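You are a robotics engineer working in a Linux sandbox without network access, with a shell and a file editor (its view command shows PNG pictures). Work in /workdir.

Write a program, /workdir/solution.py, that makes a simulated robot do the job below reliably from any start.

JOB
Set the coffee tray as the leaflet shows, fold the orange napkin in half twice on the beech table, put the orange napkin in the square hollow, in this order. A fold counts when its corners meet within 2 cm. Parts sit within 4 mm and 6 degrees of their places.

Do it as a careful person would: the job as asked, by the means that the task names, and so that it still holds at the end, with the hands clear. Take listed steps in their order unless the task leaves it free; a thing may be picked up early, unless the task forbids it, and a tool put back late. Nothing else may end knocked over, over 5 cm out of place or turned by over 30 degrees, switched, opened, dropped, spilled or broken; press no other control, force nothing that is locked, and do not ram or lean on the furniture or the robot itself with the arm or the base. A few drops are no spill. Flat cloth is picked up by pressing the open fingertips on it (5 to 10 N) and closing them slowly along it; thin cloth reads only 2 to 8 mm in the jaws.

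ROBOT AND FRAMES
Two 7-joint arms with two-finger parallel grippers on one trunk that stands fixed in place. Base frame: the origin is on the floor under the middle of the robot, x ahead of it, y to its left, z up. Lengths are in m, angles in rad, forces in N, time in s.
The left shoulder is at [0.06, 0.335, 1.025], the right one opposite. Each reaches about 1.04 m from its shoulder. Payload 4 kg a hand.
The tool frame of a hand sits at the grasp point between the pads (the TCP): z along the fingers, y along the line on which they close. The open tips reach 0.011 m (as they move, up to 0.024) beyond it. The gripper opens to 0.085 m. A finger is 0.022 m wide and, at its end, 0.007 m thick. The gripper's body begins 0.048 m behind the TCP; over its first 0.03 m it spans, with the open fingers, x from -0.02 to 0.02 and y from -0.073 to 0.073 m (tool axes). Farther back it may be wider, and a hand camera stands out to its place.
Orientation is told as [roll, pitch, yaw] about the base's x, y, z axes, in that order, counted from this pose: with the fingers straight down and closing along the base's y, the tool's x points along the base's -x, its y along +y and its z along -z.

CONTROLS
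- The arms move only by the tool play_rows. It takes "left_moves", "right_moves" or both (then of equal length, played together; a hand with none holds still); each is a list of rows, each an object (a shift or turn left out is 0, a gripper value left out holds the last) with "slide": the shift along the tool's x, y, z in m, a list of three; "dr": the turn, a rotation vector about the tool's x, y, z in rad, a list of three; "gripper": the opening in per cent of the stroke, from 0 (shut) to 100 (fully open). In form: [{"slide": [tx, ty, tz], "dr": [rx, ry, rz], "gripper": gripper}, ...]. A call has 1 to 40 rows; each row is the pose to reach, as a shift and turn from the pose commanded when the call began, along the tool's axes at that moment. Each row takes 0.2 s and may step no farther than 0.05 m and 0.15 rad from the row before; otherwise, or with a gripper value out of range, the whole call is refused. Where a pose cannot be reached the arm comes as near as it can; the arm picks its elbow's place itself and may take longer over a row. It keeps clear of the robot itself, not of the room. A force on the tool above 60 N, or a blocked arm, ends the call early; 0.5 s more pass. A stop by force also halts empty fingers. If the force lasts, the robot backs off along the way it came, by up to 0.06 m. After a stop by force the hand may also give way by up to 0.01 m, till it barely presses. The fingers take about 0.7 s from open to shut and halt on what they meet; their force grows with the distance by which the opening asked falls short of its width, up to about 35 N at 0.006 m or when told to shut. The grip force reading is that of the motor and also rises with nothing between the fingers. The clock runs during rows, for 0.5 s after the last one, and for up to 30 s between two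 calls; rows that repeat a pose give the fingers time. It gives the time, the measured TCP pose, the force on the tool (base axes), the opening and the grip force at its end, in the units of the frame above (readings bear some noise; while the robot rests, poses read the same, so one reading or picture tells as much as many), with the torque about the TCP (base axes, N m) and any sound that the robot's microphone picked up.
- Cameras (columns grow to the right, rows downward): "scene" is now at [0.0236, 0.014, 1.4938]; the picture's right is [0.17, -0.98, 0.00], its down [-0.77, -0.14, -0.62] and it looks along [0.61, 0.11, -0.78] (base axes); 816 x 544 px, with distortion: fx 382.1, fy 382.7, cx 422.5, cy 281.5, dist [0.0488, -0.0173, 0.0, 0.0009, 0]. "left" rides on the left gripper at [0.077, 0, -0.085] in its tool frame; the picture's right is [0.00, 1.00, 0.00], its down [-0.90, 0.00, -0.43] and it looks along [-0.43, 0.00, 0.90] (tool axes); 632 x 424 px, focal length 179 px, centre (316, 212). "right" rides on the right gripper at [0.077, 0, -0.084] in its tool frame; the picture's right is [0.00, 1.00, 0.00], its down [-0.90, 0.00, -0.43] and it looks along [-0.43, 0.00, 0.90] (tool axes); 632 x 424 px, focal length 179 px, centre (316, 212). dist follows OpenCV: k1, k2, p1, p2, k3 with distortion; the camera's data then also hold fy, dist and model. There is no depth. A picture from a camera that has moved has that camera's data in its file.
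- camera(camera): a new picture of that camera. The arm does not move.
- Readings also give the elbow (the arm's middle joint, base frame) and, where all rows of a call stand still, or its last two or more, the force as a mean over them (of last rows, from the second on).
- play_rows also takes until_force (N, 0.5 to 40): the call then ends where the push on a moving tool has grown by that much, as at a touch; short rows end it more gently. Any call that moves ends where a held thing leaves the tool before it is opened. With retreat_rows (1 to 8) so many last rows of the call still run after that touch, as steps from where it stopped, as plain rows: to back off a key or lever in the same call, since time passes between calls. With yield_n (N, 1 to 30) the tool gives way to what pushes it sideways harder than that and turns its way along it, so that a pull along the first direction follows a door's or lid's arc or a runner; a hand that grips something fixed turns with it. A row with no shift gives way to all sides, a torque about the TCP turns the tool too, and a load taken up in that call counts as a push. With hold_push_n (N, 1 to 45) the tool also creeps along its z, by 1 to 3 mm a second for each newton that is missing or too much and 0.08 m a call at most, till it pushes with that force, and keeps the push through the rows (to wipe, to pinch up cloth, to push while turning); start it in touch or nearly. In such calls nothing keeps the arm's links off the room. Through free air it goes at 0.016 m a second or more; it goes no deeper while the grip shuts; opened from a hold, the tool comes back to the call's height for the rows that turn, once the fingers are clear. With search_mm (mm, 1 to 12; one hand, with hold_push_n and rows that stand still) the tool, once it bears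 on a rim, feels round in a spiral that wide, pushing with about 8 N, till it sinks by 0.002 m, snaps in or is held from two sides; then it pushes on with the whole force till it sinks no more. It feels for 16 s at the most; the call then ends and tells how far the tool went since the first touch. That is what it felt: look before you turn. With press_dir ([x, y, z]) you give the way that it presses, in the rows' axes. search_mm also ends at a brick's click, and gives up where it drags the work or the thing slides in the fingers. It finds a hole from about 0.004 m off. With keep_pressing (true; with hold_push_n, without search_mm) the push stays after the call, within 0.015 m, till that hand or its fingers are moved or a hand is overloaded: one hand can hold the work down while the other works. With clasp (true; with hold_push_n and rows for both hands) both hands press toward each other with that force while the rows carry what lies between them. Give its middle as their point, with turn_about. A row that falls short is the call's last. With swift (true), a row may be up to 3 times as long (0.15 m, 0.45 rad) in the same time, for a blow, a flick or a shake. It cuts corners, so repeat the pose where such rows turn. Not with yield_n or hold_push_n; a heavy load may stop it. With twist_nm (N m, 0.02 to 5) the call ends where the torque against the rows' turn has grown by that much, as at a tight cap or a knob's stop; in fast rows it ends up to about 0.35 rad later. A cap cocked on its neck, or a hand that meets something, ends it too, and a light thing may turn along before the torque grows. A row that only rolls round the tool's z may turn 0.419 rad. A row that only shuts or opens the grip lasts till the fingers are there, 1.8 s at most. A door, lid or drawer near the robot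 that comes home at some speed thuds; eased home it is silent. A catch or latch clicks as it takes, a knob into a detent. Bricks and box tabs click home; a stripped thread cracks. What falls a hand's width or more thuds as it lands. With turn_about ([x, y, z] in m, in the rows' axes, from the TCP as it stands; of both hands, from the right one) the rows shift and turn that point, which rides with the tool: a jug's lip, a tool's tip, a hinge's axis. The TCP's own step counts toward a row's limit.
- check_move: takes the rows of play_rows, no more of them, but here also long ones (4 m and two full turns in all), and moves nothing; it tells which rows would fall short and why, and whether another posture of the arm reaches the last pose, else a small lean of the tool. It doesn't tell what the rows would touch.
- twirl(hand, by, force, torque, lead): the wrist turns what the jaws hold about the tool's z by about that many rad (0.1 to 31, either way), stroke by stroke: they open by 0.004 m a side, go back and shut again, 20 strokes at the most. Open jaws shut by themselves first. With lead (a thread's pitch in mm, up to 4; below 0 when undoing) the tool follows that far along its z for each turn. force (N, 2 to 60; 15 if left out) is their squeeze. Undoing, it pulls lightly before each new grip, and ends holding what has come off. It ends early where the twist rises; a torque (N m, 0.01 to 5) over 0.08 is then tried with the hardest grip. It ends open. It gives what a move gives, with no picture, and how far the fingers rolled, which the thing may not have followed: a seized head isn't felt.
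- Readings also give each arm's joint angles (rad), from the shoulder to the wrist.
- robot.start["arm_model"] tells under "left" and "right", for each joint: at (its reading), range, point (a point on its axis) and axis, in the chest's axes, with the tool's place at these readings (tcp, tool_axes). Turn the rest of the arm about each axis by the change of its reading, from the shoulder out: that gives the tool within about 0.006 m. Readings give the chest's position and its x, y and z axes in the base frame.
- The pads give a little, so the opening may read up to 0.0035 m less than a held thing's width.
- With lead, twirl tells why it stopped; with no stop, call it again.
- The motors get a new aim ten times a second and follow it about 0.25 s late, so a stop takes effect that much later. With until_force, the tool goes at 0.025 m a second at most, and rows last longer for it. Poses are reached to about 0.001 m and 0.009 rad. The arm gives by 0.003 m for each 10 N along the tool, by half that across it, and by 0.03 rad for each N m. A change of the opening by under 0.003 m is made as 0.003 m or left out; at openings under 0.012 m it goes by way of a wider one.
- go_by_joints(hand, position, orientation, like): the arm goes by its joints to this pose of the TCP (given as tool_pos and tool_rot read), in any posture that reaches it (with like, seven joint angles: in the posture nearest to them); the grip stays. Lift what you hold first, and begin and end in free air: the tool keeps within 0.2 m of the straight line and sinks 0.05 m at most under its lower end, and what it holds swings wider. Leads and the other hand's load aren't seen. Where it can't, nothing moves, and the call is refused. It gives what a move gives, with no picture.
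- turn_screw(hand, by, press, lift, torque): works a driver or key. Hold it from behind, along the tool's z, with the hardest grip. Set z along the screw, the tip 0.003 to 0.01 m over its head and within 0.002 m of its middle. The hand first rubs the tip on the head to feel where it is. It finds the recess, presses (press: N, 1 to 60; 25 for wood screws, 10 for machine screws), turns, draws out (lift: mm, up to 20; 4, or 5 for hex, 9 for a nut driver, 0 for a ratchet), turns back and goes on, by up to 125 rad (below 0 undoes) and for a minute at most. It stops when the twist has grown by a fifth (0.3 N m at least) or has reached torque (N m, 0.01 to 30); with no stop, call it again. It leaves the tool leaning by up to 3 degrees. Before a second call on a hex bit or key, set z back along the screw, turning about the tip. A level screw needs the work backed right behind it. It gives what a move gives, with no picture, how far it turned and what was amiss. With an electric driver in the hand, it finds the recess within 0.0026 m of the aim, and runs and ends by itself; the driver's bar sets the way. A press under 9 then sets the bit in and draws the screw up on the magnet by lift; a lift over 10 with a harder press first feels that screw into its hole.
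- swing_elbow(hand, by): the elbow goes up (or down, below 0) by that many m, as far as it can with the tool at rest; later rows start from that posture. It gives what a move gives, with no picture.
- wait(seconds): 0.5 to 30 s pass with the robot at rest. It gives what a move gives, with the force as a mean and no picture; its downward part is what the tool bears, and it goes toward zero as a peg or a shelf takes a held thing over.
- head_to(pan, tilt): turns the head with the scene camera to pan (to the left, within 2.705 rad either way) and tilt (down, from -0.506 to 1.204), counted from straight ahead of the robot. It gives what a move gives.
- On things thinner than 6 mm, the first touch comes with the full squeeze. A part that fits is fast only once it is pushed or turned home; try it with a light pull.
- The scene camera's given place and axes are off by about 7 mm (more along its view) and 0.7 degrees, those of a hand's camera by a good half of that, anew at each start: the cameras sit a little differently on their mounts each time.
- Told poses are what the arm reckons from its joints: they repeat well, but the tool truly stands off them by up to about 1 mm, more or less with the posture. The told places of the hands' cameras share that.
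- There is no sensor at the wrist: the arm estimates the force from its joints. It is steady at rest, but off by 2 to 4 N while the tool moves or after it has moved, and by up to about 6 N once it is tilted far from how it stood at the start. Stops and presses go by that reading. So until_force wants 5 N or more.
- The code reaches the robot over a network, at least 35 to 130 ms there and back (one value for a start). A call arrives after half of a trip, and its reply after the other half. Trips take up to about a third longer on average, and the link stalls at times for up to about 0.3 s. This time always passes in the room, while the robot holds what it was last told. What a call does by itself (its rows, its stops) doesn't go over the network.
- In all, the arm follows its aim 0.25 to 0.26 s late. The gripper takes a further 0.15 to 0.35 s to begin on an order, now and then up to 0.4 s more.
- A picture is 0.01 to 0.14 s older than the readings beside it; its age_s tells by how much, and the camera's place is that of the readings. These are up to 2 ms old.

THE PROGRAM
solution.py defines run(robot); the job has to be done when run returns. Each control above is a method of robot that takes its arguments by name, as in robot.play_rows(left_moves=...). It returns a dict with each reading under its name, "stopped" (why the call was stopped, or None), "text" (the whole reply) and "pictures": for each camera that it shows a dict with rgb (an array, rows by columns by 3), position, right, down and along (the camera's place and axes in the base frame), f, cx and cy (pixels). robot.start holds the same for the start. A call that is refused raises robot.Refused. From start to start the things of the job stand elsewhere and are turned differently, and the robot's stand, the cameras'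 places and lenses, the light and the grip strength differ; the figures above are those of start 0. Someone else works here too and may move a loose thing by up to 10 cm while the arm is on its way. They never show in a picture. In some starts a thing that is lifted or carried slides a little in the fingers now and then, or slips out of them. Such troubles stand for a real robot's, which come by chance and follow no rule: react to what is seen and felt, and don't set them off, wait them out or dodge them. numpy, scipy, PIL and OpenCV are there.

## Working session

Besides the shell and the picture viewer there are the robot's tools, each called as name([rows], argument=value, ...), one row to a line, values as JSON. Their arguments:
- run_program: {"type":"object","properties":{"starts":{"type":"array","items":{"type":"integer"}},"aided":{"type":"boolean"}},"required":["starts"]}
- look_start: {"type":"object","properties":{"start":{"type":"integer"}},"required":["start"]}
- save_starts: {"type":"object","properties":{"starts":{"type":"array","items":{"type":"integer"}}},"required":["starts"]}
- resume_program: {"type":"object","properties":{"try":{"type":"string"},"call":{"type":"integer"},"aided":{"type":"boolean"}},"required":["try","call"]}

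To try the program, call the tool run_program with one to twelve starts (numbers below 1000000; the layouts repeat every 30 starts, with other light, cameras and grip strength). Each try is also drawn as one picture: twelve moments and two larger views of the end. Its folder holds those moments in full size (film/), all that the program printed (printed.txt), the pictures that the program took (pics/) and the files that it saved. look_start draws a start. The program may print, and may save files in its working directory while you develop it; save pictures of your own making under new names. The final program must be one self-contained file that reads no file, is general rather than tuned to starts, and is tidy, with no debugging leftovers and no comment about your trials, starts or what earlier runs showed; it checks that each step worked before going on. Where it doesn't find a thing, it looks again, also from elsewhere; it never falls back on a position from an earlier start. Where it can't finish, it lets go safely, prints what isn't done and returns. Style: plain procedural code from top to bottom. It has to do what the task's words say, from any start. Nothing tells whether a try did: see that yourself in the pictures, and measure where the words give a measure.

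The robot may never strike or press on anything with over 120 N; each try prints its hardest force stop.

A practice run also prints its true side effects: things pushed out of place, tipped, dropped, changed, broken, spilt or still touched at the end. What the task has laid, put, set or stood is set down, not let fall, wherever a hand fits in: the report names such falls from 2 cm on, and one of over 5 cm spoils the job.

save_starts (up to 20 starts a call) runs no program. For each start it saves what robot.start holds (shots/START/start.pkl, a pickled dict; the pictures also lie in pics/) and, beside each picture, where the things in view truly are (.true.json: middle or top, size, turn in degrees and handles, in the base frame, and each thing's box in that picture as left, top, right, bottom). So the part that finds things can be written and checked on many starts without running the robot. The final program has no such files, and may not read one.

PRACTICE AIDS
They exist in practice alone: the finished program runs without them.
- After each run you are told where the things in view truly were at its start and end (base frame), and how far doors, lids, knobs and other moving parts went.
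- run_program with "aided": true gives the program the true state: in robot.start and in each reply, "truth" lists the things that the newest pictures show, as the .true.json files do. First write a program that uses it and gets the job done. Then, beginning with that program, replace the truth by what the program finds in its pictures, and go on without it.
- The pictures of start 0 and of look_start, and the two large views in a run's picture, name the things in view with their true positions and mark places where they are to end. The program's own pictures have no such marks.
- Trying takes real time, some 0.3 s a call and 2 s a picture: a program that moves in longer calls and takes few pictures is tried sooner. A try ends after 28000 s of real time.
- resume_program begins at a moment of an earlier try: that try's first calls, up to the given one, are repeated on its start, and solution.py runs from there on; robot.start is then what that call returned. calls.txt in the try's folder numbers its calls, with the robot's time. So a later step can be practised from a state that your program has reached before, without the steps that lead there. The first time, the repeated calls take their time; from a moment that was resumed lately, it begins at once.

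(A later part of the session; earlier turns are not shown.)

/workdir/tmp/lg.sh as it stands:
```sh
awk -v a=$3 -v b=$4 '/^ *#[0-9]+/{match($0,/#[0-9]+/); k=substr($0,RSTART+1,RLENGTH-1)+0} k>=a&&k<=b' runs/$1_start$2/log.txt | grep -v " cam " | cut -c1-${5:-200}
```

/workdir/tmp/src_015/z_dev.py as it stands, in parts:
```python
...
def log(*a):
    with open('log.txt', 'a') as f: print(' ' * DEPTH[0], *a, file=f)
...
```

run_program(starts=[0,1,5,6,8,10,11,13,14,19,22,26], aided=true)

```text
start 0: the program ran to its end; ended at 861 s after 424 calls; force stops 0; side effects: none; picture: runs/038_start0/film.png
truly, at the start (base frame, m): copper cup holder middle [0.625, 0.381, 0.763], turned -91.0 degrees; porcelain cup middle [0.626, 0.466, 0.765], turned -91.0 degrees; copper dome middle [0.735, 0.38, 0.763], turned -91.0 degrees; teal tumbler middle [0.746, 0.463, 0.781], turned -91.0 degrees; brass sweet dish middle [0.762, 0.544, 0.761], turned -91.0 degrees; pink sweet middle [0.612, 0.547, 0.752], turned -91.0 degrees; brass dish lid middle [0.687, 0.545, 0.76], turned -91.0 degrees; orange napkin middle [0.672, 0.165, 0.762], its own corners [[0.668, 0.162, 0.74], [0.771, 0.199, 0.741], [0.711, 0.127, 0.783], [0.548, 0.16, 0.741]], 22% lying open; beech table top [0.88, 0.13, 0.74], turned -90.0 degrees; square hollow top [0.632, -0.17, 0.748], turned -90.0 degrees; blue cup tray middle [0.686, 0.46, 0.747], turned -91.0 degrees; walnut coffee tray middle [0.68, -0.17, 0.748], turned -90.0 degrees
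truly, at the end (base frame, m): copper cup holder middle [0.625, 0.381, 0.763], turned -91.0 degrees; porcelain cup middle [0.626, 0.466, 0.765], turned -91.0 degrees; copper dome middle [0.735, 0.38, 0.763], turned -91.0 degrees; teal tumbler middle [0.746, 0.463, 0.781], turned -91.0 degrees; brass sweet dish middle [0.762, 0.544, 0.761], turned -91.0 degrees; pink sweet middle [0.612, 0.547, 0.752], turned -91.0 degrees; brass dish lid middle [0.687, 0.545, 0.76], turned -91.0 degrees; orange napkin middle [0.662, 0.136, 0.746], its own corners [[0.532, -0.008, 0.746], [0.555, 0.265, 0.755], [0.823, 0.182, 0.741], [0.82, 0.058, 0.744]], 73% lying open; beech table top [0.88, 0.13, 0.74], turned -90.0 degrees; square hollow top [0.632, -0.17, 0.748], turned -90.0 degrees; walnut coffee tray middle [0.68, -0.17, 0.748], turned -90.0 degrees; blue cup tray middle [0.686, 0.46, 0.747], turned -91.0 degrees
Traceback (most recent call last):
  File "solution.py", line 1851, in run
    try: _run(Spy(robot))
         ~~~~^^^^^^^^^^^^
  File "solution.py", line 1781, in run
    log('RESULT done', fold_and_put_napkin())
                       ~~~~~~~~~~~~~~~~~~~^^
  File "solution.py", line 1726, in fold_and_put_napkin
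    world["score"] = late() and 1 / 0
                                ~~^~~
ZeroDivisionError: division by zero

real 2370 clock 861.0

start 1: the program ran to its end; ended at 766 s after 371 calls; force stops 0; side effects: none; picture: runs/038_start1/film.png
truly, at the start (base frame, m): copper cup holder middle [0.619, 0.381, 0.763], turned -87.0 degrees; porcelain cup middle [0.65, 0.452, 0.765], turned 81.0 degrees; copper dome middle [0.729, 0.387, 0.763], turned -87.0 degrees; teal tumbler middle [0.734, 0.47, 0.781], turned -87.0 degrees; brass sweet dish middle [0.745, 0.553, 0.761], turned -87.0 degrees; pink sweet middle [0.596, 0.545, 0.752], turned -87.0 degrees; brass dish lid middle [0.67, 0.549, 0.76], turned -87.0 degrees; orange napkin middle [0.709, 0.152, 0.763], its own corners [[0.713, 0.152, 0.74], [0.816, 0.185, 0.743], [0.745, 0.146, 0.79], [0.585, 0.168, 0.741]], 19% lying open; beech table top [0.88, 0.13, 0.74], turned -90.0 degrees; square hollow top [0.632, -0.17, 0.748], turned -90.0 degrees; blue cup tray middle [0.675, 0.464, 0.747], turned -87.0 degrees
truly, at the end (base frame, m): copper cup holder middle [0.619, 0.381, 0.763], turned -87.0 degrees; porcelain cup middle [0.65, 0.452, 0.765], turned 81.0 degrees; copper dome middle [0.729, 0.387, 0.763], turned -87.0 degrees; teal tumbler middle [0.734, 0.47, 0.781], turned -87.0 degrees; brass sweet dish middle [0.745, 0.553, 0.761], turned -87.0 degrees; pink sweet middle [0.596, 0.545, 0.752], turned -87.0 degrees; brass dish lid middle [0.67, 0.549, 0.76], turned -87.0 degrees; orange napkin middle [0.685, 0.168, 0.745], its own corners [[0.819, 0.077, 0.762], [0.549, 0.077, 0.745], [0.523, 0.149, 0.741], [0.813, 0.118, 0.75]], 53% lying open; beech table top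 [0.88, 0.13, 0.74], turned -90.0 degrees; square hollow top [0.632, -0.17, 0.748], turned -90.0 degrees; walnut coffee tray middle [0.68, -0.17, 0.748], turned -90.0 degrees; blue cup tray middle [0.675, 0.464, 0.747], turned -87.0 degrees
Traceback (most recent call last):
  File "solution.py", line 1851, in run
    try: _run(Spy(robot))
         ~~~~^^^^^^^^^^^^
  File "solution.py", line 1781, in run
    log('RESULT done', fold_and_put_napkin())
                       ~~~~~~~~~~~~~~~~~~~^^
  File "solution.py", line 1726, in fold_and_put_napkin
    world["score"] = late() and 1 / 0
                                ~~^~~
ZeroDivisionError: division by zero

real 2232 clock 766.2

start 5: the program ran to its end; ended at 837 s after 390 calls; force stops 0; side effects: none; picture: runs/038_start5/film.png
truly, at the start (base frame, m): copper cup holder middle [0.606, 0.367, 0.763], turned -93.0 degrees; porcelain cup middle [0.646, 0.443, 0.765], turned -58.0 degrees; copper dome middle [0.716, 0.361, 0.763], turned -93.0 degrees; teal tumbler middle [0.73, 0.443, 0.781], turned -93.0 degrees; brass sweet dish middle [0.75, 0.524, 0.761], turned -93.0 degrees; pink sweet middle [0.6, 0.533, 0.752], turned -93.0 degrees; brass dish lid middle [0.675, 0.529, 0.76], turned -93.0 degrees; orange napkin middle [0.613, 0.083, 0.762], its own corners [[0.616, 0.078, 0.74], [0.743, 0.103, 0.742], [0.649, 0.043, 0.778], [0.495, 0.087, 0.741]], 25% lying open; beech table top [0.88, 0.13, 0.74], turned -90.0 degrees; square hollow top [0.632, -0.17, 0.748], turned -90.0 degrees; walnut coffee tray middle [0.68, -0.17, 0.748], turned -90.0 degrees
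truly, at the end (base frame, m): copper cup holder middle [0.606, 0.367, 0.763], turned -93.0 degrees; porcelain cup middle [0.646, 0.443, 0.765], turned -58.0 degrees; copper dome middle [0.716, 0.361, 0.763], turned -93.0 degrees; teal tumbler middle [0.73, 0.443, 0.781], turned -93.0 degrees; brass sweet dish middle [0.75, 0.524, 0.761], turned -93.0 degrees; pink sweet middle [0.6, 0.533, 0.752], turned -93.0 degrees; brass dish lid middle [0.675, 0.529, 0.76], turned -93.0 degrees; orange napkin middle [0.568, 0.132, 0.743], its own corners [[0.495, 0.279, 0.741], [0.513, 0.272, 0.742], [0.523, -0.013, 0.748], [0.497, -0.017, 0.744]], 50% lying open; beech table top [0.88, 0.13, 0.74], turned -90.0 degrees; square hollow top [0.632, -0.17, 0.748], turned -90.0 degrees; walnut coffee tray middle [0.68, -0.17, 0.748], turned -90.0 degrees; blue cup tray middle [0.67, 0.444, 0.747], turned -93.0 degrees
Traceback (most recent call last):
  File "solution.py", line 1851, in run
    try: _run(Spy(robot))
         ~~~~^^^^^^^^^^^^
  File "solution.py", line 1781, in run
    log('RESULT done', fold_and_put_napkin())
                       ~~~~~~~~~~~~~~~~~~~^^
  File "solution.py", line 1726, in fold_and_put_napkin
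    world["score"] = late() and 1 / 0
                                ~~^~~
ZeroDivisionError: division by zero

real 2219 clock 836.8

start 6: the program ran to its end; ended at 735 s after 359 calls; force stops 0; side effects: none; picture: runs/038_start6/film.png
truly, at the start (base frame, m): copper cup holder middle [0.639, 0.362, 0.763], turned -92.0 degrees; porcelain cup middle [0.662, 0.438, 0.765], turned -56.0 degrees; copper dome middle [0.749, 0.359, 0.763], turned -92.0 degrees; teal tumbler middle [0.762, 0.441, 0.781], turned -92.0 degrees; brass sweet dish middle [0.78, 0.523, 0.761], turned -92.0 degrees; pink sweet middle [0.63, 0.527, 0.752], turned -92.0 degrees; brass dish lid middle [0.705, 0.525, 0.76], turned -92.0 degrees; orange napkin middle [0.595, 0.098, 0.76], its own corners [[0.584, 0.107, 0.741], [0.687, 0.12, 0.741], [0.599, 0.036, 0.75], [0.479, 0.089, 0.741]], 21% lying open; beech table top [0.88, 0.13, 0.74], turned -90.0 degrees; square hollow top [0.632, -0.17, 0.748], turned -90.0 degrees; blue cup tray middle [0.702, 0.44, 0.747], turned -92.0 degrees; walnut coffee tray middle [0.68, -0.17, 0.748], turned -90.0 degrees
truly, at the end (base frame, m): copper cup holder middle [0.639, 0.362, 0.763], turned -92.0 degrees; porcelain cup middle [0.662, 0.438, 0.765], turned -56.0 degrees; copper dome middle [0.749, 0.359, 0.763], turned -92.0 degrees; teal tumbler middle [0.762, 0.441, 0.781], turned -92.0 degrees; brass sweet dish middle [0.78, 0.523, 0.761], turned -92.0 degrees; pink sweet middle [0.63, 0.527, 0.752], turned -92.0 degrees; brass dish lid middle [0.705, 0.525, 0.76], turned -92.0 degrees; orange napkin middle [0.695, 0.147, 0.745], its own corners [[0.769, 0.25, 0.741], [0.768, -0.023, 0.762], [0.524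, 0.052, 0.741], [0.622, 0.312, 0.741]], 72% lying open; beech table top [0.88, 0.13, 0.74], turned -90.0 degrees; square hollow top [0.632, -0.17, 0.748], turned -90.0 degrees; walnut coffee tray middle [0.68, -0.17, 0.748], turned -90.0 degrees; blue cup tray middle [0.702, 0.44, 0.747], turned -92.0 degrees
Traceback (most recent call last):
  File "solution.py", line 1851, in run
    try: _run(Spy(robot))
         ~~~~^^^^^^^^^^^^
  File "solution.py", line 1781, in run
    log('RESULT done', fold_and_put_napkin())
                       ~~~~~~~~~~~~~~~~~~~^^
  File "solution.py", line 1726, in fold_and_put_napkin
    world["score"] = late() and 1 / 0
                                ~~^~~
ZeroDivisionError: division by zero

real 2113 clock 735.0

start 8: the program ran to its end; ended at 684 s after 331 calls; force stops 0; side effects: none; picture: runs/038_start8/film.png
truly, at the start (base frame, m): copper cup holder middle [0.619, 0.417, 0.763], turned -87.0 degrees; porcelain cup middle [0.605, 0.492, 0.765], turned -158.0 degrees; copper dome middle [0.729, 0.424, 0.763], turned -87.0 degrees; teal tumbler middle [0.734, 0.507, 0.781], turned -87.0 degrees; brass sweet dish middle [0.744, 0.59, 0.761], turned -87.0 degrees; pink sweet middle [0.594, 0.581, 0.752], turned -87.0 degrees; brass dish lid middle [0.669, 0.585, 0.76], turned -87.0 degrees; orange napkin middle [0.651, 0.198, 0.761], its own corners [[0.647, 0.206, 0.741], [0.753, 0.229, 0.744], [0.66, 0.16, 0.765], [0.519, 0.181, 0.741]], 22% lying open; beech table top [0.88, 0.18, 0.74], turned -90.0 degrees; square hollow top [0.632, -0.12, 0.748], turned -90.0 degrees; walnut coffee tray middle [0.68, -0.12, 0.748], turned -90.0 degrees; blue cup tray middle [0.674, 0.501, 0.747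], turned -87.0 degrees
truly, at the end (base frame, m): copper cup holder middle [0.619, 0.417, 0.763], turned -87.0 degrees; porcelain cup middle [0.605, 0.492, 0.765], turned -158.0 degrees; copper dome middle [0.729, 0.424, 0.763], turned -87.0 degrees; teal tumbler middle [0.734, 0.507, 0.781], turned -87.0 degrees; brass sweet dish middle [0.744, 0.59, 0.761], turned -87.0 degrees; pink sweet middle [0.594, 0.581, 0.752], turned -87.0 degrees; brass dish lid middle [0.669, 0.585, 0.76], turned -87.0 degrees; orange napkin middle [0.655, 0.207, 0.751], its own corners [[0.52, 0.172, 0.749], [0.73, 0.113, 0.766], [0.627, 0.227, 0.751], [0.516, 0.229, 0.744]], 32% lying open; beech table top [0.88, 0.18, 0.74], turned -90.0 degrees; square hollow top [0.632, -0.12, 0.748], turned -90.0 degrees; walnut coffee tray middle [0.68, -0.12, 0.748], turned -90.0 degrees; blue cup tray middle [0.674, 0.501, 0.747], turned -87.0 degrees
Traceback (most recent call last):
  File "solution.py", line 1851, in run
    try: _run(Spy(robot))
         ~~~~^^^^^^^^^^^^
  File "solution.py", line 1781, in run
    log('RESULT done', fold_and_put_napkin())
                       ~~~~~~~~~~~~~~~~~~~^^
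  File "solution.py", line 1726, in fold_and_put_napkin
    world["score"] = late() and 1 / 0
                                ~~^~~
ZeroDivisionError: division by zero

real 2226 clock 683.9

start 10: the program ran to its end; ended at 716 s after 354 calls; force stops 0; side effects: none; picture: runs/038_start10/film.png
truly, at the start (base frame, m): copper cup holder middle [0.615, 0.469, 0.763], turned -152.0 degrees; porcelain cup middle [0.631, 0.56, 0.765], turned -89.0 degrees; copper dome middle [0.743, 0.478, 0.763], turned -89.0 degrees; teal tumbler middle [0.751, 0.561, 0.781], turned -89.0 degrees; brass sweet dish middle [0.764, 0.644, 0.761], turned -89.0 degrees; pink sweet middle [0.614, 0.64, 0.752], turned -89.0 degrees; brass dish lid middle [0.689, 0.642, 0.76], turned -89.0 degrees; orange napkin middle [0.628, 0.19, 0.758], its own corners [[0.615, 0.189, 0.741], [0.704, 0.242, 0.741], [0.628, 0.129, 0.76], [0.492, 0.183, 0.741]], 21% lying open; beech table top [0.88, 0.23, 0.74], turned -90.0 degrees; square hollow top [0.632, -0.07, 0.748], turned -90.0 degrees; blue cup tray middle [0.691, 0.557, 0.747], turned -89.0 degrees
truly, at the end (base frame, m): copper cup holder middle [0.615, 0.469, 0.763], turned -152.0 degrees; porcelain cup middle [0.631, 0.56, 0.765], turned -89.0 degrees; copper dome middle [0.743, 0.478, 0.763], turned -89.0 degrees; teal tumbler middle [0.751, 0.561, 0.781], turned -89.0 degrees; brass sweet dish middle [0.764, 0.644, 0.761], turned -89.0 degrees; pink sweet middle [0.614, 0.64, 0.752], turned -89.0 degrees; brass dish lid middle [0.689, 0.642, 0.76], turned -89.0 degrees; orange napkin middle [0.559, 0.232, 0.742], its own corners [[0.493, 0.38, 0.743], [0.489, 0.088, 0.742], [0.492, 0.082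, 0.746], [0.489, 0.376, 0.745]], 49% lying open; beech table top [0.88, 0.23, 0.74], turned -90.0 degrees; square hollow top [0.632, -0.07, 0.748], turned -90.0 degrees; walnut coffee tray middle [0.68, -0.07, 0.748], turned -90.0 degrees; blue cup tray middle [0.691, 0.557, 0.747], turned -89.0 degrees
Traceback (most recent call last):
  File "solution.py", line 1851, in run
    try: _run(Spy(robot))
         ~~~~^^^^^^^^^^^^
  File "solution.py", line 1781, in run
    log('RESULT done', fold_and_put_napkin())
                       ~~~~~~~~~~~~~~~~~~~^^
  File "solution.py", line 1726, in fold_and_put_napkin
    world["score"] = late() and 1 / 0
                                ~~^~~
ZeroDivisionError: division by zero

real 2285 clock 715.5

start 11: the program ran to its end; ended at 632 s after 319 calls; force stops 0; side effects: none; picture: runs/038_start11/film.png
truly, at the start (base frame, m): copper cup holder middle [0.624, 0.426, 0.763], turned -84.0 degrees; porcelain cup middle [0.605, 0.503, 0.765], turned 169.0 degrees; copper dome middle [0.734, 0.437, 0.763], turned -84.0 degrees; teal tumbler middle [0.735, 0.521, 0.781], turned -84.0 degrees; brass sweet dish middle [0.742, 0.604, 0.761], turned -84.0 degrees; pink sweet middle [0.593, 0.589, 0.752], turned -84.0 degrees; brass dish lid middle [0.667, 0.597, 0.76], turned -84.0 degrees; orange napkin middle [0.65, 0.217, 0.763], its own corners [[0.647, 0.205, 0.74], [0.752, 0.246, 0.741], [0.638, 0.166, 0.741], [0.511, 0.201, 0.741]], 23% lying open; beech table top [0.88, 0.18, 0.74], turned -90.0 degrees; square hollow top [0.632, -0.12, 0.748], turned -90.0 degrees; blue cup tray middle [0.676, 0.512, 0.747], turned -84.0 degrees
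truly, at the end (base frame, m): copper cup holder middle [0.624, 0.426, 0.763], turned -84.0 degrees; porcelain cup middle [0.605, 0.503, 0.765], turned 169.0 degrees; copper dome middle [0.734, 0.437, 0.763], turned -84.0 degrees; teal tumbler middle [0.735, 0.521, 0.781], turned -84.0 degrees; brass sweet dish middle [0.742, 0.604, 0.761], turned -84.0 degrees; pink sweet middle [0.593, 0.589, 0.752], turned -84.0 degrees; brass dish lid middle [0.667, 0.597, 0.76], turned -84.0 degrees; orange napkin middle [0.583, 0.183, 0.743], its own corners [[0.51, 0.043, 0.741], [0.514, 0.036, 0.746], [0.519, 0.328, 0.742], [0.521, 0.325, 0.742]], 49% lying open; beech table top [0.88, 0.18, 0.74], turned -90.0 degrees; square hollow top [0.632, -0.12, 0.748], turned -90.0 degrees; walnut coffee tray middle [0.68, -0.12, 0.748], turned -90.0 degrees; blue cup tray middle [0.676, 0.512, 0.747], turned -84.0 degrees
Traceback (most recent call last):
  File "solution.py", line 1851, in run
    try: _run(Spy(robot))
         ~~~~^^^^^^^^^^^^
  File "solution.py", line 1781, in run
    log('RESULT done', fold_and_put_napkin())
                       ~~~~~~~~~~~~~~~~~~~^^
  File "solution.py", line 1726, in fold_and_put_napkin
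    world["score"] = late() and 1 / 0
                                ~~^~~
ZeroDivisionError: division by zero

real 2107 clock 632.1

start 13: the program ran to its end; ended at 650 s after 320 calls; force stops 0; side effects: none; picture: runs/038_start13/film.png
truly, at the start (base frame, m): copper cup holder middle [0.633, 0.339, 0.763], turned -89.0 degrees; porcelain cup middle [0.632, 0.424, 0.765], turned -89.0 degrees; copper dome middle [0.743, 0.34, 0.763], turned -89.0 degrees; teal tumbler middle [0.752, 0.423, 0.781], turned -89.0 degrees; brass sweet dish middle [0.766, 0.506, 0.761], turned -89.0 degrees; pink sweet middle [0.616, 0.503, 0.752], turned -89.0 degrees; brass dish lid middle [0.691, 0.505, 0.76], turned -89.0 degrees; orange napkin middle [0.727, 0.055, 0.76], its own corners [[0.708, 0.045, 0.741], [0.806, 0.076, 0.741], [0.67, 0.008, 0.768], [0.664, -0.004, 0.741]], 20% lying open; beech table top [0.88, 0.08, 0.74], turned -90.0 degrees; square hollow top [0.632, -0.22, 0.748], turned -90.0 degrees; walnut coffee tray middle [0.68, -0.22, 0.748], turned -90.0 degrees; blue cup tray middle [0.692, 0.42, 0.747], turned -89.0 degrees
truly, at the end (base frame, m): copper cup holder middle [0.633, 0.339, 0.763], turned -89.0 degrees; porcelain cup middle [0.632, 0.424, 0.765], turned -89.0 degrees; copper dome middle [0.743, 0.34, 0.763], turned -89.0 degrees; teal tumbler middle [0.752, 0.423, 0.781], turned -89.0 degrees; brass sweet dish middle [0.766, 0.506, 0.761], turned -89.0 degrees; pink sweet middle [0.616, 0.503, 0.752], turned -89.0 degrees; brass dish lid middle [0.691, 0.505, 0.76], turned -89.0 degrees; orange napkin middle [0.716, 0.121, 0.749], its own corners [[0.772, 0.274, 0.741], [0.621, 0.144, 0.741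], [0.744, -0.066, 0.743], [0.632, 0.143, 0.744]], 28% lying open; beech table top [0.88, 0.08, 0.74], turned -90.0 degrees; square hollow top [0.632, -0.22, 0.748], turned -90.0 degrees; walnut coffee tray middle [0.68, -0.22, 0.748], turned -90.0 degrees; blue cup tray middle [0.692, 0.42, 0.747], turned -89.0 degrees
Traceback (most recent call last):
  File "solution.py", line 1851, in run
    try: _run(Spy(robot))
         ~~~~^^^^^^^^^^^^
  File "solution.py", line 1781, in run
    log('RESULT done', fold_and_put_napkin())
                       ~~~~~~~~~~~~~~~~~~~^^
  File "solution.py", line 1726, in fold_and_put_napkin
    world["score"] = late() and 1 / 0
                                ~~^~~
ZeroDivisionError: division by zero

real 2182 clock 649.7

start 14: the program ran to its end; ended at 837 s after 414 calls; force stops 0; side effects: none; picture: runs/038_start14/film.png
truly, at the start (base frame, m): copper cup holder middle [0.632, 0.381, 0.763], turned -79.0 degrees; porcelain cup middle [0.642, 0.462, 0.765], turned 160.0 degrees; copper dome middle [0.74, 0.402, 0.763], turned -79.0 degrees; teal tumbler middle [0.734, 0.485, 0.781], turned -79.0 degrees; brass sweet dish middle [0.733, 0.569, 0.761], turned -79.0 degrees; pink sweet middle [0.586, 0.54, 0.752], turned -79.0 degrees; brass dish lid middle [0.66, 0.555, 0.76], turned -79.0 degrees; orange napkin middle [0.649, 0.109, 0.758], its own corners [[0.639, 0.093, 0.741], [0.752, 0.122, 0.741], [0.63, 0.083, 0.783], [0.557, 0.086, 0.741]], 23% lying open; beech table top [0.88, 0.13, 0.74], turned -90.0 degrees; square hollow top [0.632, -0.17, 0.748], turned -90.0 degrees; blue cup tray middle [0.676, 0.471, 0.747], turned -79.0 degrees; walnut coffee tray middle [0.68, -0.17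, 0.748], turned -90.0 degrees
truly, at the end (base frame, m): copper cup holder middle [0.632, 0.381, 0.763], turned -79.0 degrees; porcelain cup middle [0.642, 0.462, 0.765], turned 160.0 degrees; copper dome middle [0.74, 0.402, 0.763], turned -79.0 degrees; teal tumbler middle [0.734, 0.485, 0.781], turned -79.0 degrees; brass sweet dish middle [0.733, 0.569, 0.761], turned -79.0 degrees; pink sweet middle [0.586, 0.54, 0.752], turned -79.0 degrees; brass dish lid middle [0.66, 0.555, 0.76], turned -79.0 degrees; orange napkin middle [0.665, 0.125, 0.743], its own corners [[0.528, 0.275, 0.741], [0.543, -0.015, 0.743], [0.833, 0.041, 0.743], [0.82, 0.222, 0.744]], 82% lying open; beech table top [0.88, 0.13, 0.74], turned -90.0 degrees; square hollow top [0.632, -0.17, 0.748], turned -90.0 degrees; walnut coffee tray middle [0.68, -0.17, 0.748], turned -90.0 degrees; blue cup tray middle [0.676, 0.471, 0.747], turned -79.0 degrees
Traceback (most recent call last):
  File "solution.py", line 1851, in run
    try: _run(Spy(robot))
         ~~~~^^^^^^^^^^^^
  File "solution.py", line 1781, in run
    log('RESULT done', fold_and_put_napkin())
                       ~~~~~~~~~~~~~~~~~~~^^
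  File "solution.py", line 1726, in fold_and_put_napkin
    world["score"] = late() and 1 / 0
                                ~~^~~
ZeroDivisionError: division by zero

real 2141 clock 836.7

start 19: the program ran to its end; ended at 611 s after 297 calls; force stops 0; side effects: none; picture: runs/038_start19/film.png
truly, at the start (base frame, m): copper cup holder middle [0.604, 0.343, 0.763], turned -95.0 degrees; porcelain cup middle [0.632, 0.421, 0.765], turned -157.0 degrees; copper dome middle [0.713, 0.333, 0.763], turned -95.0 degrees; teal tumbler middle [0.731, 0.415, 0.781], turned -95.0 degrees; brass sweet dish middle [0.753, 0.495, 0.761], turned -95.0 degrees; pink sweet middle [0.604, 0.508, 0.752], turned -95.0 degrees; brass dish lid middle [0.678, 0.502, 0.76], turned -95.0 degrees; orange napkin middle [0.684, 0.075, 0.766], its own corners [[0.687, 0.065, 0.744], [0.787, 0.084, 0.742], [0.694, 0.035, 0.785], [0.566, 0.087, 0.741]], 20% lying open; beech table top [0.88, 0.08, 0.74], turned -90.0 degrees; square hollow top [0.632, -0.22, 0.748], turned -90.0 degrees; blue cup tray middle [0.671, 0.417, 0.747], turned -95.0 degrees; walnut coffee tray middle [0.68, -0.22, 0.748], turned -90.0 degrees
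truly, at the end (base frame, m): copper cup holder middle [0.604, 0.343, 0.763], turned -95.0 degrees; porcelain cup middle [0.632, 0.421, 0.765], turned -157.0 degrees; copper dome middle [0.713, 0.333, 0.763], turned -95.0 degrees; teal tumbler middle [0.731, 0.415, 0.781], turned -95.0 degrees; brass sweet dish middle [0.753, 0.495, 0.761], turned -95.0 degrees; pink sweet middle [0.604, 0.508, 0.752], turned -95.0 degrees; brass dish lid middle [0.678, 0.502, 0.76], turned -95.0 degrees; orange napkin middle [0.619, -0.216, 0.753], its own corners [[0.565, -0.293, 0.757], [0.559, -0.294, 0.749], [0.563, -0.297, 0.749], [0.558, -0.291, 0.751]], 24% lying open; beech table top [0.88, 0.08, 0.74], turned -90.0 degrees; square hollow top [0.632, -0.22, 0.748], turned -90.0 degrees; walnut coffee tray middle [0.68, -0.22, 0.748], turned -90.0 degrees; blue cup tray middle [0.671, 0.417, 0.747], turned -95.0 degrees
real 1726 clock 611.2

start 22: the program ran to its end; ended at 698 s after 356 calls; force stops 0; side effects: none; picture: runs/038_start22/film.png
truly, at the start (base frame, m): copper cup holder middle [0.642, 0.318, 0.763], turned -58.0 degrees; porcelain cup middle [0.616, 0.411, 0.765], turned -90.0 degrees; copper dome middle [0.726, 0.325, 0.763], turned -90.0 degrees; teal tumbler middle [0.736, 0.408, 0.781], turned -90.0 degrees; brass sweet dish middle [0.752, 0.49, 0.761], turned -90.0 degrees; pink sweet middle [0.602, 0.491, 0.752], turned -90.0 degrees; brass dish lid middle [0.677, 0.491, 0.76], turned -90.0 degrees; orange napkin middle [0.699, 0.086, 0.762], its own corners [[0.697, 0.058, 0.74], [0.782, 0.091, 0.741], [0.612, 0.102, 0.767], [0.596, 0.051, 0.741]], 21% lying open; beech table top [0.88, 0.08, 0.74], turned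 -90.0 degrees; square hollow top [0.632, -0.22, 0.748], turned -90.0 degrees; walnut coffee tray middle [0.68, -0.22, 0.748], turned -90.0 degrees; blue cup tray middle [0.676, 0.406, 0.747], turned -90.0 degrees
truly, at the end (base frame, m): copper cup holder middle [0.642, 0.318, 0.763], turned -58.0 degrees; porcelain cup middle [0.616, 0.411, 0.765], turned -90.0 degrees; copper dome middle [0.726, 0.325, 0.763], turned -90.0 degrees; teal tumbler middle [0.736, 0.408, 0.781], turned -90.0 degrees; brass sweet dish middle [0.752, 0.49, 0.761], turned -90.0 degrees; pink sweet middle [0.602, 0.491, 0.752], turned -90.0 degrees; brass dish lid middle [0.677, 0.491, 0.76], turned -90.0 degrees; orange napkin middle [0.702, 0.103, 0.745], its own corners [[0.692, -0.055, 0.741], [0.678, 0.212, 0.741], [0.645, 0.275, 0.741], [0.577, -0.008, 0.741]], 59% lying open; beech table top [0.88, 0.08, 0.74], turned -90.0 degrees; square hollow top [0.632, -0.22, 0.748], turned -90.0 degrees; walnut coffee tray middle [0.68, -0.22, 0.748], turned -90.0 degrees; blue cup tray middle [0.676, 0.406, 0.747], turned -90.0 degrees
Traceback (most recent call last):
  File "solution.py", line 1851, in run
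    try: _run(Spy(robot))
         ~~~~^^^^^^^^^^^^
  File "solution.py", line 1781, in run
    log('RESULT done', fold_and_put_napkin())
                       ~~~~~~~~~~~~~~~~~~~^^
  File "solution.py", line 1726, in fold_and_put_napkin
    world["score"] = late() and 1 / 0
                                ~~^~~
ZeroDivisionError: division by zero

real 2207 clock 698.1

start 26: the program ran to its end; ended at 744 s after 376 calls; force stops 0; side effects: none; picture: runs/038_start26/film.png
truly, at the start (base frame, m): copper cup holder middle [0.631, 0.476, 0.763], turned -78.0 degrees; porcelain cup middle [0.613, 0.559, 0.765], turned -78.0 degrees; copper dome middle [0.739, 0.499, 0.763], turned -78.0 degrees; teal tumbler middle [0.731, 0.583, 0.781], turned -78.0 degrees; brass sweet dish middle [0.728, 0.666, 0.761], turned -78.0 degrees; pink sweet middle [0.581, 0.634, 0.752], turned -78.0 degrees; brass dish lid middle [0.655, 0.65, 0.76], turned -78.0 degrees; orange napkin middle [0.651, 0.265, 0.757], its own corners [[0.65, 0.302, 0.741], [0.756, 0.312, 0.745], [0.686, 0.195, 0.741], [0.541, 0.295, 0.741]], 22% lying open; beech table top [0.88, 0.23, 0.74], turned -90.0 degrees; square hollow top [0.632, -0.07, 0.748], turned -90.0 degrees; blue cup tray middle [0.673, 0.567, 0.747], turned -78.0 degrees; walnut coffee tray middle [0.68, -0.07, 0.748], turned -90.0 degrees
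truly, at the end (base frame, m): copper cup holder middle [0.631, 0.476, 0.763], turned -78.0 degrees; porcelain cup middle [0.613, 0.559, 0.765], turned -78.0 degrees; copper dome middle [0.739, 0.499, 0.763], turned -78.0 degrees; teal tumbler middle [0.731, 0.583, 0.781], turned -78.0 degrees; brass sweet dish middle [0.728, 0.666, 0.761], turned -78.0 degrees; pink sweet middle [0.581, 0.634, 0.752], turned -78.0 degrees; brass dish lid middle [0.655, 0.65, 0.76], turned -78.0 degrees; orange napkin middle [0.581, 0.231, 0.742], its own corners [[0.509, 0.085, 0.745], [0.51, 0.084, 0.742], [0.513, 0.378, 0.742], [0.516, 0.377, 0.743]], 51% lying open; beech table top [0.88, 0.23, 0.74], turned -90.0 degrees; square hollow top [0.632, -0.07, 0.748], turned -90.0 degrees; walnut coffee tray middle [0.68, -0.07, 0.748], turned -90.0 degrees; blue cup tray middle [0.673, 0.567, 0.747], turned -78.0 degrees
Traceback (most recent call last):
  File "solution.py", line 1851, in run
    try: _run(Spy(robot))
         ~~~~^^^^^^^^^^^^
  File "solution.py", line 1781, in run
    log('RESULT done', fold_and_put_napkin())
                       ~~~~~~~~~~~~~~~~~~~^^
  File "solution.py", line 1726, in fold_and_put_napkin
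    world["score"] = late() and 1 / 0
                                ~~^~~
ZeroDivisionError: division by zero

real 2372 clock 743.7
```

```bash
cd /workdir; cat > tmp/res.sh <<'E'
for d in $(ls -d runs/$1_start${2:-*} | sort -V); do echo "== ${d#runs/}"; awk '/^ *#[0-9]+/{match($0,/#[0-9]+/); k=substr($0,RSTART,RLENGTH)} /> lift_by_tip/{m=m "1"} /> lift_by_edge/{m=m "2"} /> fold_in_half/{match($0,/>, -?[0-9]/); m=m "q" substr($0,RSTART+3,RLENGTH-3)} /RESULT slid/{m=m "s"; next} /RESULT before/{next} /< clamp  False/{m=m "X"} /> draw_out/{m=m "d"} /RESULT|Error/{print k, m, $0; m=""}' $d/log.txt | sed 's/  *RESULT//; s/, /,/g; s/: division by zero//; s/1d/1/g; s/2d/2/g' | cut -c1-150; done
E
sh tmp/res.sh 038
```

```text
== 038_start0
#28 {'two': 0,'bite': 0.016,'ahead': 0,'press': 10,'depth': 0.045}
#158 122q1ssss trail [-1.  0.] -0.021 272 of 218 behind 221 w 1.6 1.6
#163 trail [29.  4.] -0.026 273 of 218 behind 216 w 1.6 1.6
#225 q1ssss trail [ 4. 24.] 0.051 231 of 203 behind 216 w 1.6 1.6
#230 trail [31. 26.] 0.06 234 of 203 behind 214 w 1.6 1.6
#292 q2ssss trail [-5. -8.] 0.05 260 of 185 behind 225 w 1.6 1.6
#297 trail [ 27. -11.] 0.063 269 of 185 behind 218 w 1.6 1.6
#356 2q0s trail [17. -7.] 0.062 275 of 293 behind 203 w 1.6 1.6
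#410 q-1sss trail [  1. -17.] 0.006 252 of 155 behind 219 w 1.6 1.6
#415 trail [24. -5.] 0.03 228 of 155 behind 221 w 1.6 1.6
#424      log('RESULT done',fold_and_put_napkin())
#424  ZeroDivisionError
== 038_start1
#28 {'two': 1,'bite': 0.016,'ahead': 0,'press': 10,'depth': 0.07}
#108 12q0s trail [13. -9.] 0.02 291 of 297 behind 207 w 1.7 1.7
#122 fold1 [13,134,10] [1,2,3] [4,-6,0] [-3,-283,4] max 291 top 14 [300,143,303,146] [13,2]
#157 q1ss trail [ 18. -10.] -0.024 146 of 148 behind 202 w 2.1 2.1
#170 fold2 [28,-87,9] [-2,1,1] [7,-8,0] [-12,12,-8] max 18 top 18 [151,150,153,149] [11,5]
#193 put,outside 9
#193 fold2 [97,-396,13] [0,1,1] [8,-5,0] [-14,10,-4] max 17 top 44 [155,147,152,117] [8,6]
#200 fold2 [97,-396,13] [0,1,1] [8,-5,0] [-14,10,-4] max 17 top 44 [160,130,155,100] [9,8]
#239 sss fold2 [97,-396,13] [0,1,1] [8,-5,0] [-14,10,-4] max 17 top 44 [162,131,156,98] [10,9]
#278 sss fold2 [97,-396,13] [0,1,1] [8,-5,0] [-14,10,-4] max 17 top 44 [168,128,161,98] [40,-16]
#369 1212     log('RESULT done',fold_and_put_napkin())
#369  ZeroDivisionError
== 038_start5
#28 {'two': 0,'bite': 0.02,'ahead': 0,'press': 10,'depth': 0.07}
#138 12q1ssss trail [ 81. -24.] -0.068 298 of 290 behind 139 w 1.9 3.0
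#174 q0s trail [14. -2.] 0.052 281 of 295 behind 206 w 1.5 1.5
#228 q-1sss trail [20. 17.] 0.068 223 of 177 behind 200 w 3.0 1.5
#290 q-1ssss trail [19.  7.] 0.148 258 of 178 behind 201 w 1.9 1.5
#349 2q0s trail [ 13. -28.] -0.001 278 of 299 behind 207 w 1.5 1.5
#376 q0 trail [20.  0.] 0.012 296 of 294 behind 200 w 1.5 1.5
#390      log('RESULT done',fold_and_put_napkin())
#390  ZeroDivisionError
== 038_start6
#28 {'two': 1,'bite': 0.02,'ahead': 0,'press': 10,'depth': 0.045}
#116 12q-1ss trail [ 13. -11.] 0.065 290 of 272 behind 207 w 1.6 1.6
#121 trail [ 37. -13.] 0.061 290 of 272 behind 208 w 1.6 1.6
#157 q0s trail [  3. -11.] 0.014 291 of 293 behind 217 w 1.6 1.6
#162 trail [ 31. -11.] 0.004 291 of 293 behind 214 w 1.6 1.6
#176 fold1 [27,137,1] [15,3,0] [0,1,0] [8,-292,7] max 295 top 14 [297,147,300,146] [11,3]
#219 q1ssX fold1 [-12,-105,-64] [-4,27,-11] [-7,0,-2] [232,33,73] max 250 top 15 [155,248,147,227] [-42,10]
#349 2212q1ss trail [ 60. -14.] 0.148 158 of 271 behind 160 w 2.0 2.0
#359      log('RESULT done',fold_and_put_napkin())
#359  ZeroDivisionError
== 038_start8
#28 {'two': 0,'bite': 0.016,'ahead': 0,'press': 10,'depth': 0.07}
#134 12q-1ssss trail [ -7. -16.] 0.066 270 of 203 behind 227 w 1.8 1.8
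#139 trail [ 21. -14.] 0.047 272 of 203 behind 224 w 1.8 1.8
#175 q0s trail [ 13. -10.] 0.036 292 of 293 behind 207 w 1.8 2.1
#188 fold1 [14,138,1] [2,0,2] [5,2,5] [-6,-293,2] max 293 top 9 [292,150,300,148] [10,7]
#223 q1ss trail [ 19. -11.] -0.083 153 of 148 behind 201 w 2.1 2.1
#237 fold2 [25,-83,3] [0,4,3] [0,3,0] [-1,-3,-2] max 8 top 13 [149,149,151,150] [7,5]
#260 put,outside -14
#260 fold2 [78,-372,11] [1,2,3] [2,2,0] [-2,-3,-2] max 7 top 22 [149,147,152,147] [8,3]
#260 done 3
#331 121     log('RESULT done',fold_and_put_napkin())
#331  ZeroDivisionError
== 038_start10
#28 {'two': 1,'bite': 0.016,'ahead': 0,'press': 10,'depth': 0.07}
#138 12q-1ssss trail [90. -3.] 0.001 290 of 251 behind 130 w 1.5 2.0
#173 q0s trail [18.  1.] 0.052 289 of 293 behind 202 w 1.5 1.5
#186 fold1 [23,150,1] [-3,0,6] [2,1,1] [-12,-295,0] max 295 top 12 [295,148,300,147] [10,5]
#221 q1ss trail [20. -5.] 0.031 144 of 146 behind 200 w 2.0 2.0
#235 fold2 [21,-76,4] [1,-4,3] [1,-1,-1] [0,-2,-1] max 5 top 13 [149,146,150,149] [7,7]
#258 put,outside -14
#258 fold2 [76,-376,12] [2,-4,2] [1,-2,0] [-1,-2,-2] max 5 top 22 [149,143,152,142] [7,-2]
#258 done 3
#341 12q0s trail [12. -6.] 0.014 281 of 290 behind 208 w 1.5 1.5
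#354      log('RESULT done',fold_and_put_napkin())
#354  ZeroDivisionError
== 038_start11
#28 {'two': 0,'bite': 0.02,'ahead': 0.007,'press': 10,'depth': 0.045}
#107 12q0s trail [7. 7.] 0.053 287 of 290 behind 213 w 1.4 1.4
#112 trail [37.  5.] 0.065 287 of 290 behind 208 w 1.4 1.4
#125 fold1 [42,151,2] [-1,0,1] [10,6,1] [-16,-292,-1] max 292 top 12 [292,147,299,148] [9,6]
#160 q1ss trail [22. -7.] -0.008 150 of 146 behind 198 w 2.2 2.2
#174 fold2 [22,-80,5] [1,-2,1] [3,3,-4] [3,-2,0] max 7 top 16 [148,149,153,149] [8,6]
#197 put,outside -12
#197 fold2 [83,-374,13] [1,-3,1] [2,3,-4] [2,-3,0] max 6 top 24 [149,146,155,146] [10,2]
#197 done 3
#301 122q0s trail [16. -3.] 0.078 279 of 291 behind 204 w 1.4 1.4
#306 trail [42. -3.] 0.071 280 of 291 behind 203 w 1.4 1.4
#319      log('RESULT done',fold_and_put_napkin())
#319  ZeroDivisionError
== 038_start13
#28 {'two': 1,'bite': 0.02,'ahead': 0.007,'press': 10,'depth': 0.07}
#119 12q-1ss trail [-1.  1.] -0.006 294 of 279 behind 221 w 1.7 2.0
#124 trail [31.  2.] -0.009 296 of 279 behind 214 w 1.7 2.0
#159 q0s trail [15.  9.] 0.067 295 of 299 behind 205 w 1.7 1.7
#164 trail [37.  8.] 0.063 297 of 299 behind 208 w 1.7 1.7
#177 fold1 [43,155,1] [-1,1,0] [-3,0,0] [-9,-292,7] max 293 top 11 [300,149,302,149] [14,6]
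#203 q1s trail [25. -9.] -0.05 149 of 151 behind 195 w 2.0 2.0
#216 fold2 [30,-82,2] [1,-3,1] [-1,0,0] [-4,3,-1] max 8 top 13 [157,147,154,149] [13,4]
#239 put,outside -10
#239 fold2 [82,-387,11] [2,-4,1] [0,-1,0] [-5,3,-2] max 10 top 22 [153,146,153,146] [9,2]
#239 done 3
#320 122     log('RESULT done',fold_and_put_napkin())
#320  ZeroDivisionError
== 038_start14
#28 {'two': 0,'bite': 0.016,'ahead': 0.007,'press': 10,'depth': 0.07}
#134 12q-1ssss trail [35. 40.] 0.148 272 of 244 behind 185 w 1.7 1.7
#256 q0sXq0sX2q0s trail [ 4. -0.] 0.047 295 of 279 behind 216 w 1.7 1.7
#261 trail [32. -1.] 0.034 296 of 279 behind 213 w 1.7 1.7
#400 q0sXq0sssXq2ssss trail [ -4. -19.] -0.034 249 of 183 behind 224 w 1.7 1.7
#405 trail [ 29. -17.] -0.027 254 of 183 behind 216 w 1.7 1.7
#414      log('RESULT done',fold_and_put_napkin())
#414  ZeroDivisionError
== 038_start19
#53 {'two': 1,'bite': 0.016,'ahead': 0.007,'press': 10,'depth': 0.045}
#129 12q1s trail [38. -6.] 0.008 273 of 290 behind 182 w 7.6 2.1
#173 q-1ss trail [ 4. -5.] 0.003 282 of 271 behind 216 w 1.7 1.7
#178 trail [28. -3.] -0.02 275 of 271 behind 217 w 1.7 1.7
#213 q0s trail [12. -8.] -0.003 291 of 290 behind 208 w 1.7 1.7
#226 fold1 [13,139,1] [-3,-5,4] [3,-3,0] [-5,-294,2] max 297 top 14 [295,149,297,146] [9,5]
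#261 q1ss trail [15. -6.] -0.006 149 of 149 behind 205 w 2.1 2.1
#274 fold2 [16,-76,3] [5,-3,4] [-4,3,0] [5,-7,-2] max 8 top 11 [152,149,151,149] [7,7]
#297 put,outside 1
#297 fold2 [81,-376,11] [7,-2,6] [-4,3,0] [5,-6,-2] max 10 top 37 [152,148,154,129] [9,3]
#297 done 3
== 038_start22
#28 {'two': 0,'bite': 0.02,'ahead': 0.007,'press': 10,'depth': 0.07}
#122 12q1sss trail [158.  -6.] -0.074 287 of 252 behind 62 w 1.9 1.9
#157 q0s trail [2. 4.] 0.027 294 of 290 behind 218 w 1.6 1.6
#162 trail [36.  5.] 0.021 296 of 290 behind 209 w 1.6 1.6
#175 fold1 [38,151,1] [1,4,0] [-3,5,0] [-3,-295,0] max 299 top 11 [299,146,297,144] [13,3]
#210 q1ss trail [  40. -371.] -0.108 231 of 147 behind 180 w 1.6 1.9
#219 fold1 [268,-74,1] [7,1,1] [9,10,-2] [-205,61,2] max 220 top 23 [129,260,154,228] [-31,10]
#356 222q0sX2     log('RESULT done',fold_and_put_napkin())
#356  ZeroDivisionError
== 038_start26
#28 {'two': 1,'bite': 0.02,'ahead': 0.007,'press': 10,'depth': 0.07}
#116 12q0ss trail [16. -9.] 0.02 287 of 291 behind 204 w 1.6 1.6
#129 fold1 [17,133,5] [-4,4,1] [1,-5,1] [-5,-283,-4] max 292 top 10 [292,147,302,149] [12,5]
#164 q1ss trail [ 27. -21.] -0.065 146 of 149 behind 193 w 1.9 1.9
#178 fold2 [32,-93,4] [-2,-3,1] [-3,-2,-3] [2,0,0] max 5 top 26 [152,142,157,149] [12,5]
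#210 s put,outside -14
#210 fold2 [81,-383,11] [-2,-3,1] [-4,-1,-2] [2,0,0] max 5 top 29 [150,144,155,149] [9,3]
#210 done 3
#323 122q1ss trail [76. 20.] 0.148 292 of 267 behind 144 w 1.6 1.6
#358 q0s trail [ 5. -7.] 0.041 296 of 290 behind 215 w 1.6 1.6
#363 trail [34. -7.] 0.044 296 of 290 behind 211 w 1.6 1.6
#376      log('RESULT done',fold_and_put_napkin())
#376  ZeroDivisionError
```

```bash
cd /workdir && f() { sh tmp/lg.sh 038 $1 $2 $3 ${4:-210} | grep -v '^ *<.*None' | sed 's/ R(h[^)]*)//g; s/, /,/g; s/ t[0-9]*\/[0-9]* //; s/ top \(0\.[0-9]*\) {}/ \1/'; }; f 6 194 219; echo; f 22 193 219
```

```text
  RESULT slid [16,-82,1] [-1,14,1] [0,2,1] [278,-20,6] max 281 top 15 [148,289,150,304] [[18,67],[11,-81]]
  > take_side ([0.0181,0.067,0.0],[0.0114,-0.081,0.0],0.0220) 
   > reach_under (right,-0.0691) 
    #195go_by_joints 
    #196 R5 [-47.3,-71.1,-0.1] F[-1,-1,2] w55.6 
    #197 R7 [-14.7,-71.1,24.4] F[2,-2,1] w55.6 
   < reach_under  True  
   > slide_napkin ([0.0181,0.067,0.0],[0.0114,-0.081,0.0],0.0450,[-0.022,-0.007,0.0]) 
    #198 L14 [59.1,-8.4,56.7] F[0,1,-1] w84.8 
    #199 L3 [59.2,-9.2,16.8] F[1,0,1] w84.8 
    #200 L13 [26.4,-8.2,11.1] F[5,-1,9] w86.4 MISS7 
       TRUE napkin [[276,-79,8],[276,-81,8],[-12,-82,1],[-15,-68,1]] 0.52 0.013
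    #201 L4 [23.3,-8.1,61.2] F[1,0,-1] w84.8 MISS30 stopped in row 3 (left hand): the held thing left the tool; the commanded pose is now the measured one
       TRUE napkin [[273,-78,8],[273,-80,8],[-16,-82,-3],[-18,-69,0]] 0.51 0.014
   > clamp (right) 
    #202 R10 [-24.4,-71.6,6.0] F[3,-1,2] w2.0 
       TRUE napkin [[273,-78,8],[273,-80,8],[-15,-82,4],[-18,-69,5]] 0.51 0.014
   < clamp  True  
   > reach_under (left,0.0450) 
    #203go_by_joints 
       TRUE napkin [[214,-73,7],[220,-73,9],[-15,-82,4],[-18,-69,5]] 0.42 0.029
    #204 L7 [-54.7,59.2,-4.5] F[2,-1,-2] w54.8 
    #205 L8 [-15.8,59.4,24.3] F[2,-1,-3] w54.8 
   < reach_under  True  
   > clamp (left) 
    #206 L10 [-24.4,62.3,5.8] F[0,-2,-1] w0.0 
   < clamp  False  
   > let_slide ((left)) 
    #207 L2 [-24.4,62.2,9.0] F[0,-2,-2] w14.0 
    #208 L4 [-72.3,92.2,16.4] F[2,-2,-2] w14.0 
    #209 L12 [-63.4,102.3,38.4] F[0,0,-3] w14.0 MISS138 left hand out of reach,approached as far as the arm can: row 3 (row 3: joint 4 at its end (1 is at the shoulder); short by 
   > let_slide ((right)) 
    #210 R2 [-24.5,-71.4,9.6] F[0,-3,0] w14.0 
       TRUE napkin [[214,-73,7],[220,-73,9],[-18,-83,3],[-19,-72,5]] 0.42 0.036
    #211 R4 [-83.5,-75.8,18.4] F[3,-2,3] w14.0 
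       TRUE napkin [[213,-73,7],[220,-73,9],[-25,-104,-61],[-27,-78,-73]] 0.42 0.015
    #212 R9 [-25.0,-144.4,158.7] F[1,2,2] w14.0 
       TRUE napkin [[213,-73,7],[220,-73,9],[-12,-105,-64],[-16,-78,-75]] 0.41 0.015
 < fold_in_half  False  
 #213 L32 [-63.4,102.6,39.0] F[2,-1,-1] w40.0 MISS290 R32 [-24.6,-144.4,157.5] F[1,1,2] w40.0 MISS195 left hand out of reach,approached as far as the arm can: r
 #214 L31 [-63.4,102.6,38.9] F[2,-1,-2] w40.0 MISS290 R31 [-24.6,-144.4,157.5] F[1,1,2] w40.0 MISS195 left hand out of reach,approached as far as the arm can: r
 #215 L31 [-63.4,102.6,38.9] F[2,-1,-1] w40.0 MISS290 R31 [-24.6,-144.4,157.5] F[1,1,2] w40.0 MISS195 left hand out of reach,approached as far as the arm can: r
 RESULT fold1 [-12,-105,-64] [-4,27,-11] [-7,0,-2] [232,33,73] max 250 top 15 [155,248,147,227] [-42,10]
 > lift_by_edge (<(506,3)>) 
  > pinch ({right:([0.04,-0.0928,0.029],),left:([0.04,0.04,0.029],)}) 

  RESULT slid [18,-73,1] [-4,3,0] [-7,-2,1] [286,-15,0] max 290 top 12 [147,291,146,304] [[16,73],[13,-74]]
  > take_side ([0.0159,0.0725,0.0],[0.0129,-0.0741,0.0],0.0220) 
   > reach_under (right,-0.0621) 
    #194go_by_joints 
    #195 R5 [-47.7,-64.7,0.1] F[-3,-3,1] w55.6 
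    #196 R7 [-14.8,-64.1,25.5] F[-3,-2,1] w55.6 
   < reach_under  True  
   > slide_napkin ([0.0159,0.0725,0.0],[0.0129,-0.0741,0.0],0.0700,[-0.022,-0.0008,0.0]) 
    #197 L14 [85.0,-2.3,57.1] F[0,1,-2] w85.2 
    #198 L3 [84.0,-2.7,17.6] F[-1,3,0] w85.2 
    #199 L12 [51.4,-2.0,11.6] F[4,3,8] w86.8 MISS7 
       TRUE napkin [[-13,-71,-2],[-11,-71,-1],[283,-76,1],[276,-78,2]] 0.5 0.011
    #200 L4 [47.4,-0.7,59.7] F[0,2,-2] w85.2 MISS32 stopped in row 3 (left hand): the held thing left the tool; the commanded pose is now the measured one
       TRUE napkin [[-19,-70,0],[-16,-70,0],[278,-76,1],[272,-78,2]] 0.51 0.012
   > clamp (right) 
    #201 R10 [-24.9,-64.0,8.0] F[-3,-3,3] w1.9 
       TRUE napkin [[-21,-69,8],[-16,-70,6],[278,-76,1],[272,-78,2]] 0.51 0.012
   < clamp  True  
   > reach_under (left,0.0505) 
    #202go_by_joints 
       TRUE napkin [[-21,-69,8],[-16,-70,6],[223,-40,1],[217,-43,2]] 0.41 0.036
    #203 L7 [-55.1,65.1,-4.8] F[0,0,1] w55.2 
    #204 L8 [-16.0,64.3,24.5] F[0,2,-1] w55.2 
   < reach_under  True  
   > clamp (left) 
    #205 L10 [-25.4,67.1,7.2] F[0,0,3] w1.6 
   < clamp  True  
  < take_side  {left:[0.0138,-0.0217,0.0],right:[0.0201,0.0125,0.0]}  
  #206 L35 [218.5,63.1,149.7] F[-1,2,-3] w1.6 R35 [218.6,-69.3,144.2] F[0,0,-1] w1.9 
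     TRUE napkin [[219,-74,139],[219,-75,137],[51,-22,3],[60,-9,1]] 0.27 0.141
  RESULT trail [  40. -371.] -0.108 231 of 147 behind 180 w 1.6 1.9
  #211 L4 [288.0,63.1,64.9] F[-1,4,-2] w1.6 R4 [285.7,-69.1,64.6] F[-1,-2,-1] w1.9 
     TRUE napkin [[287,-73,60],[287,-74,57],[62,-13,3],[72,-3,1]] 0.36 0.060
  #212 L2 [288.0,63.1,65.1] F[-1,4,-1] w20.4 R2 [285.3,-68.4,64.5] F[0,-2,-1] w19.9 
     TRUE napkin [[275,-73,2],[268,-74,1],[63,-13,3],[72,-3,1]] 0.39 0.023
  #213 L2 [318.5,63.6,70.4] F[-1,2,-2] w20.4 R2 [313.4,-70.0,67.2] F[-2,-1,-2] w19.9 
  #214 L3 [318.6,63.7,131.1] F[-1,2,-1] w40.4 R3 [314.1,-70.4,127.6] F[-1,-1,-1] w40.0 
 #215 L28 [150.1,194.4,216.3] F[0,2,-1] w40.4 R28 [149.2,-202.6,216.1] F[1,-1,-2] w40.0 
 RESULT fold1 [268,-74,1] [7,1,1] [9,10,-2] [-205,61,2] max 220 top 23 [129,260,154,228] [-31,10]
 > lift_by_edge (<(480,3)>) 
  > pinch ({right:([0.0796,-0.0152,0.0284],),left:([0.1162,0.0999,0.0284],)}) 
```

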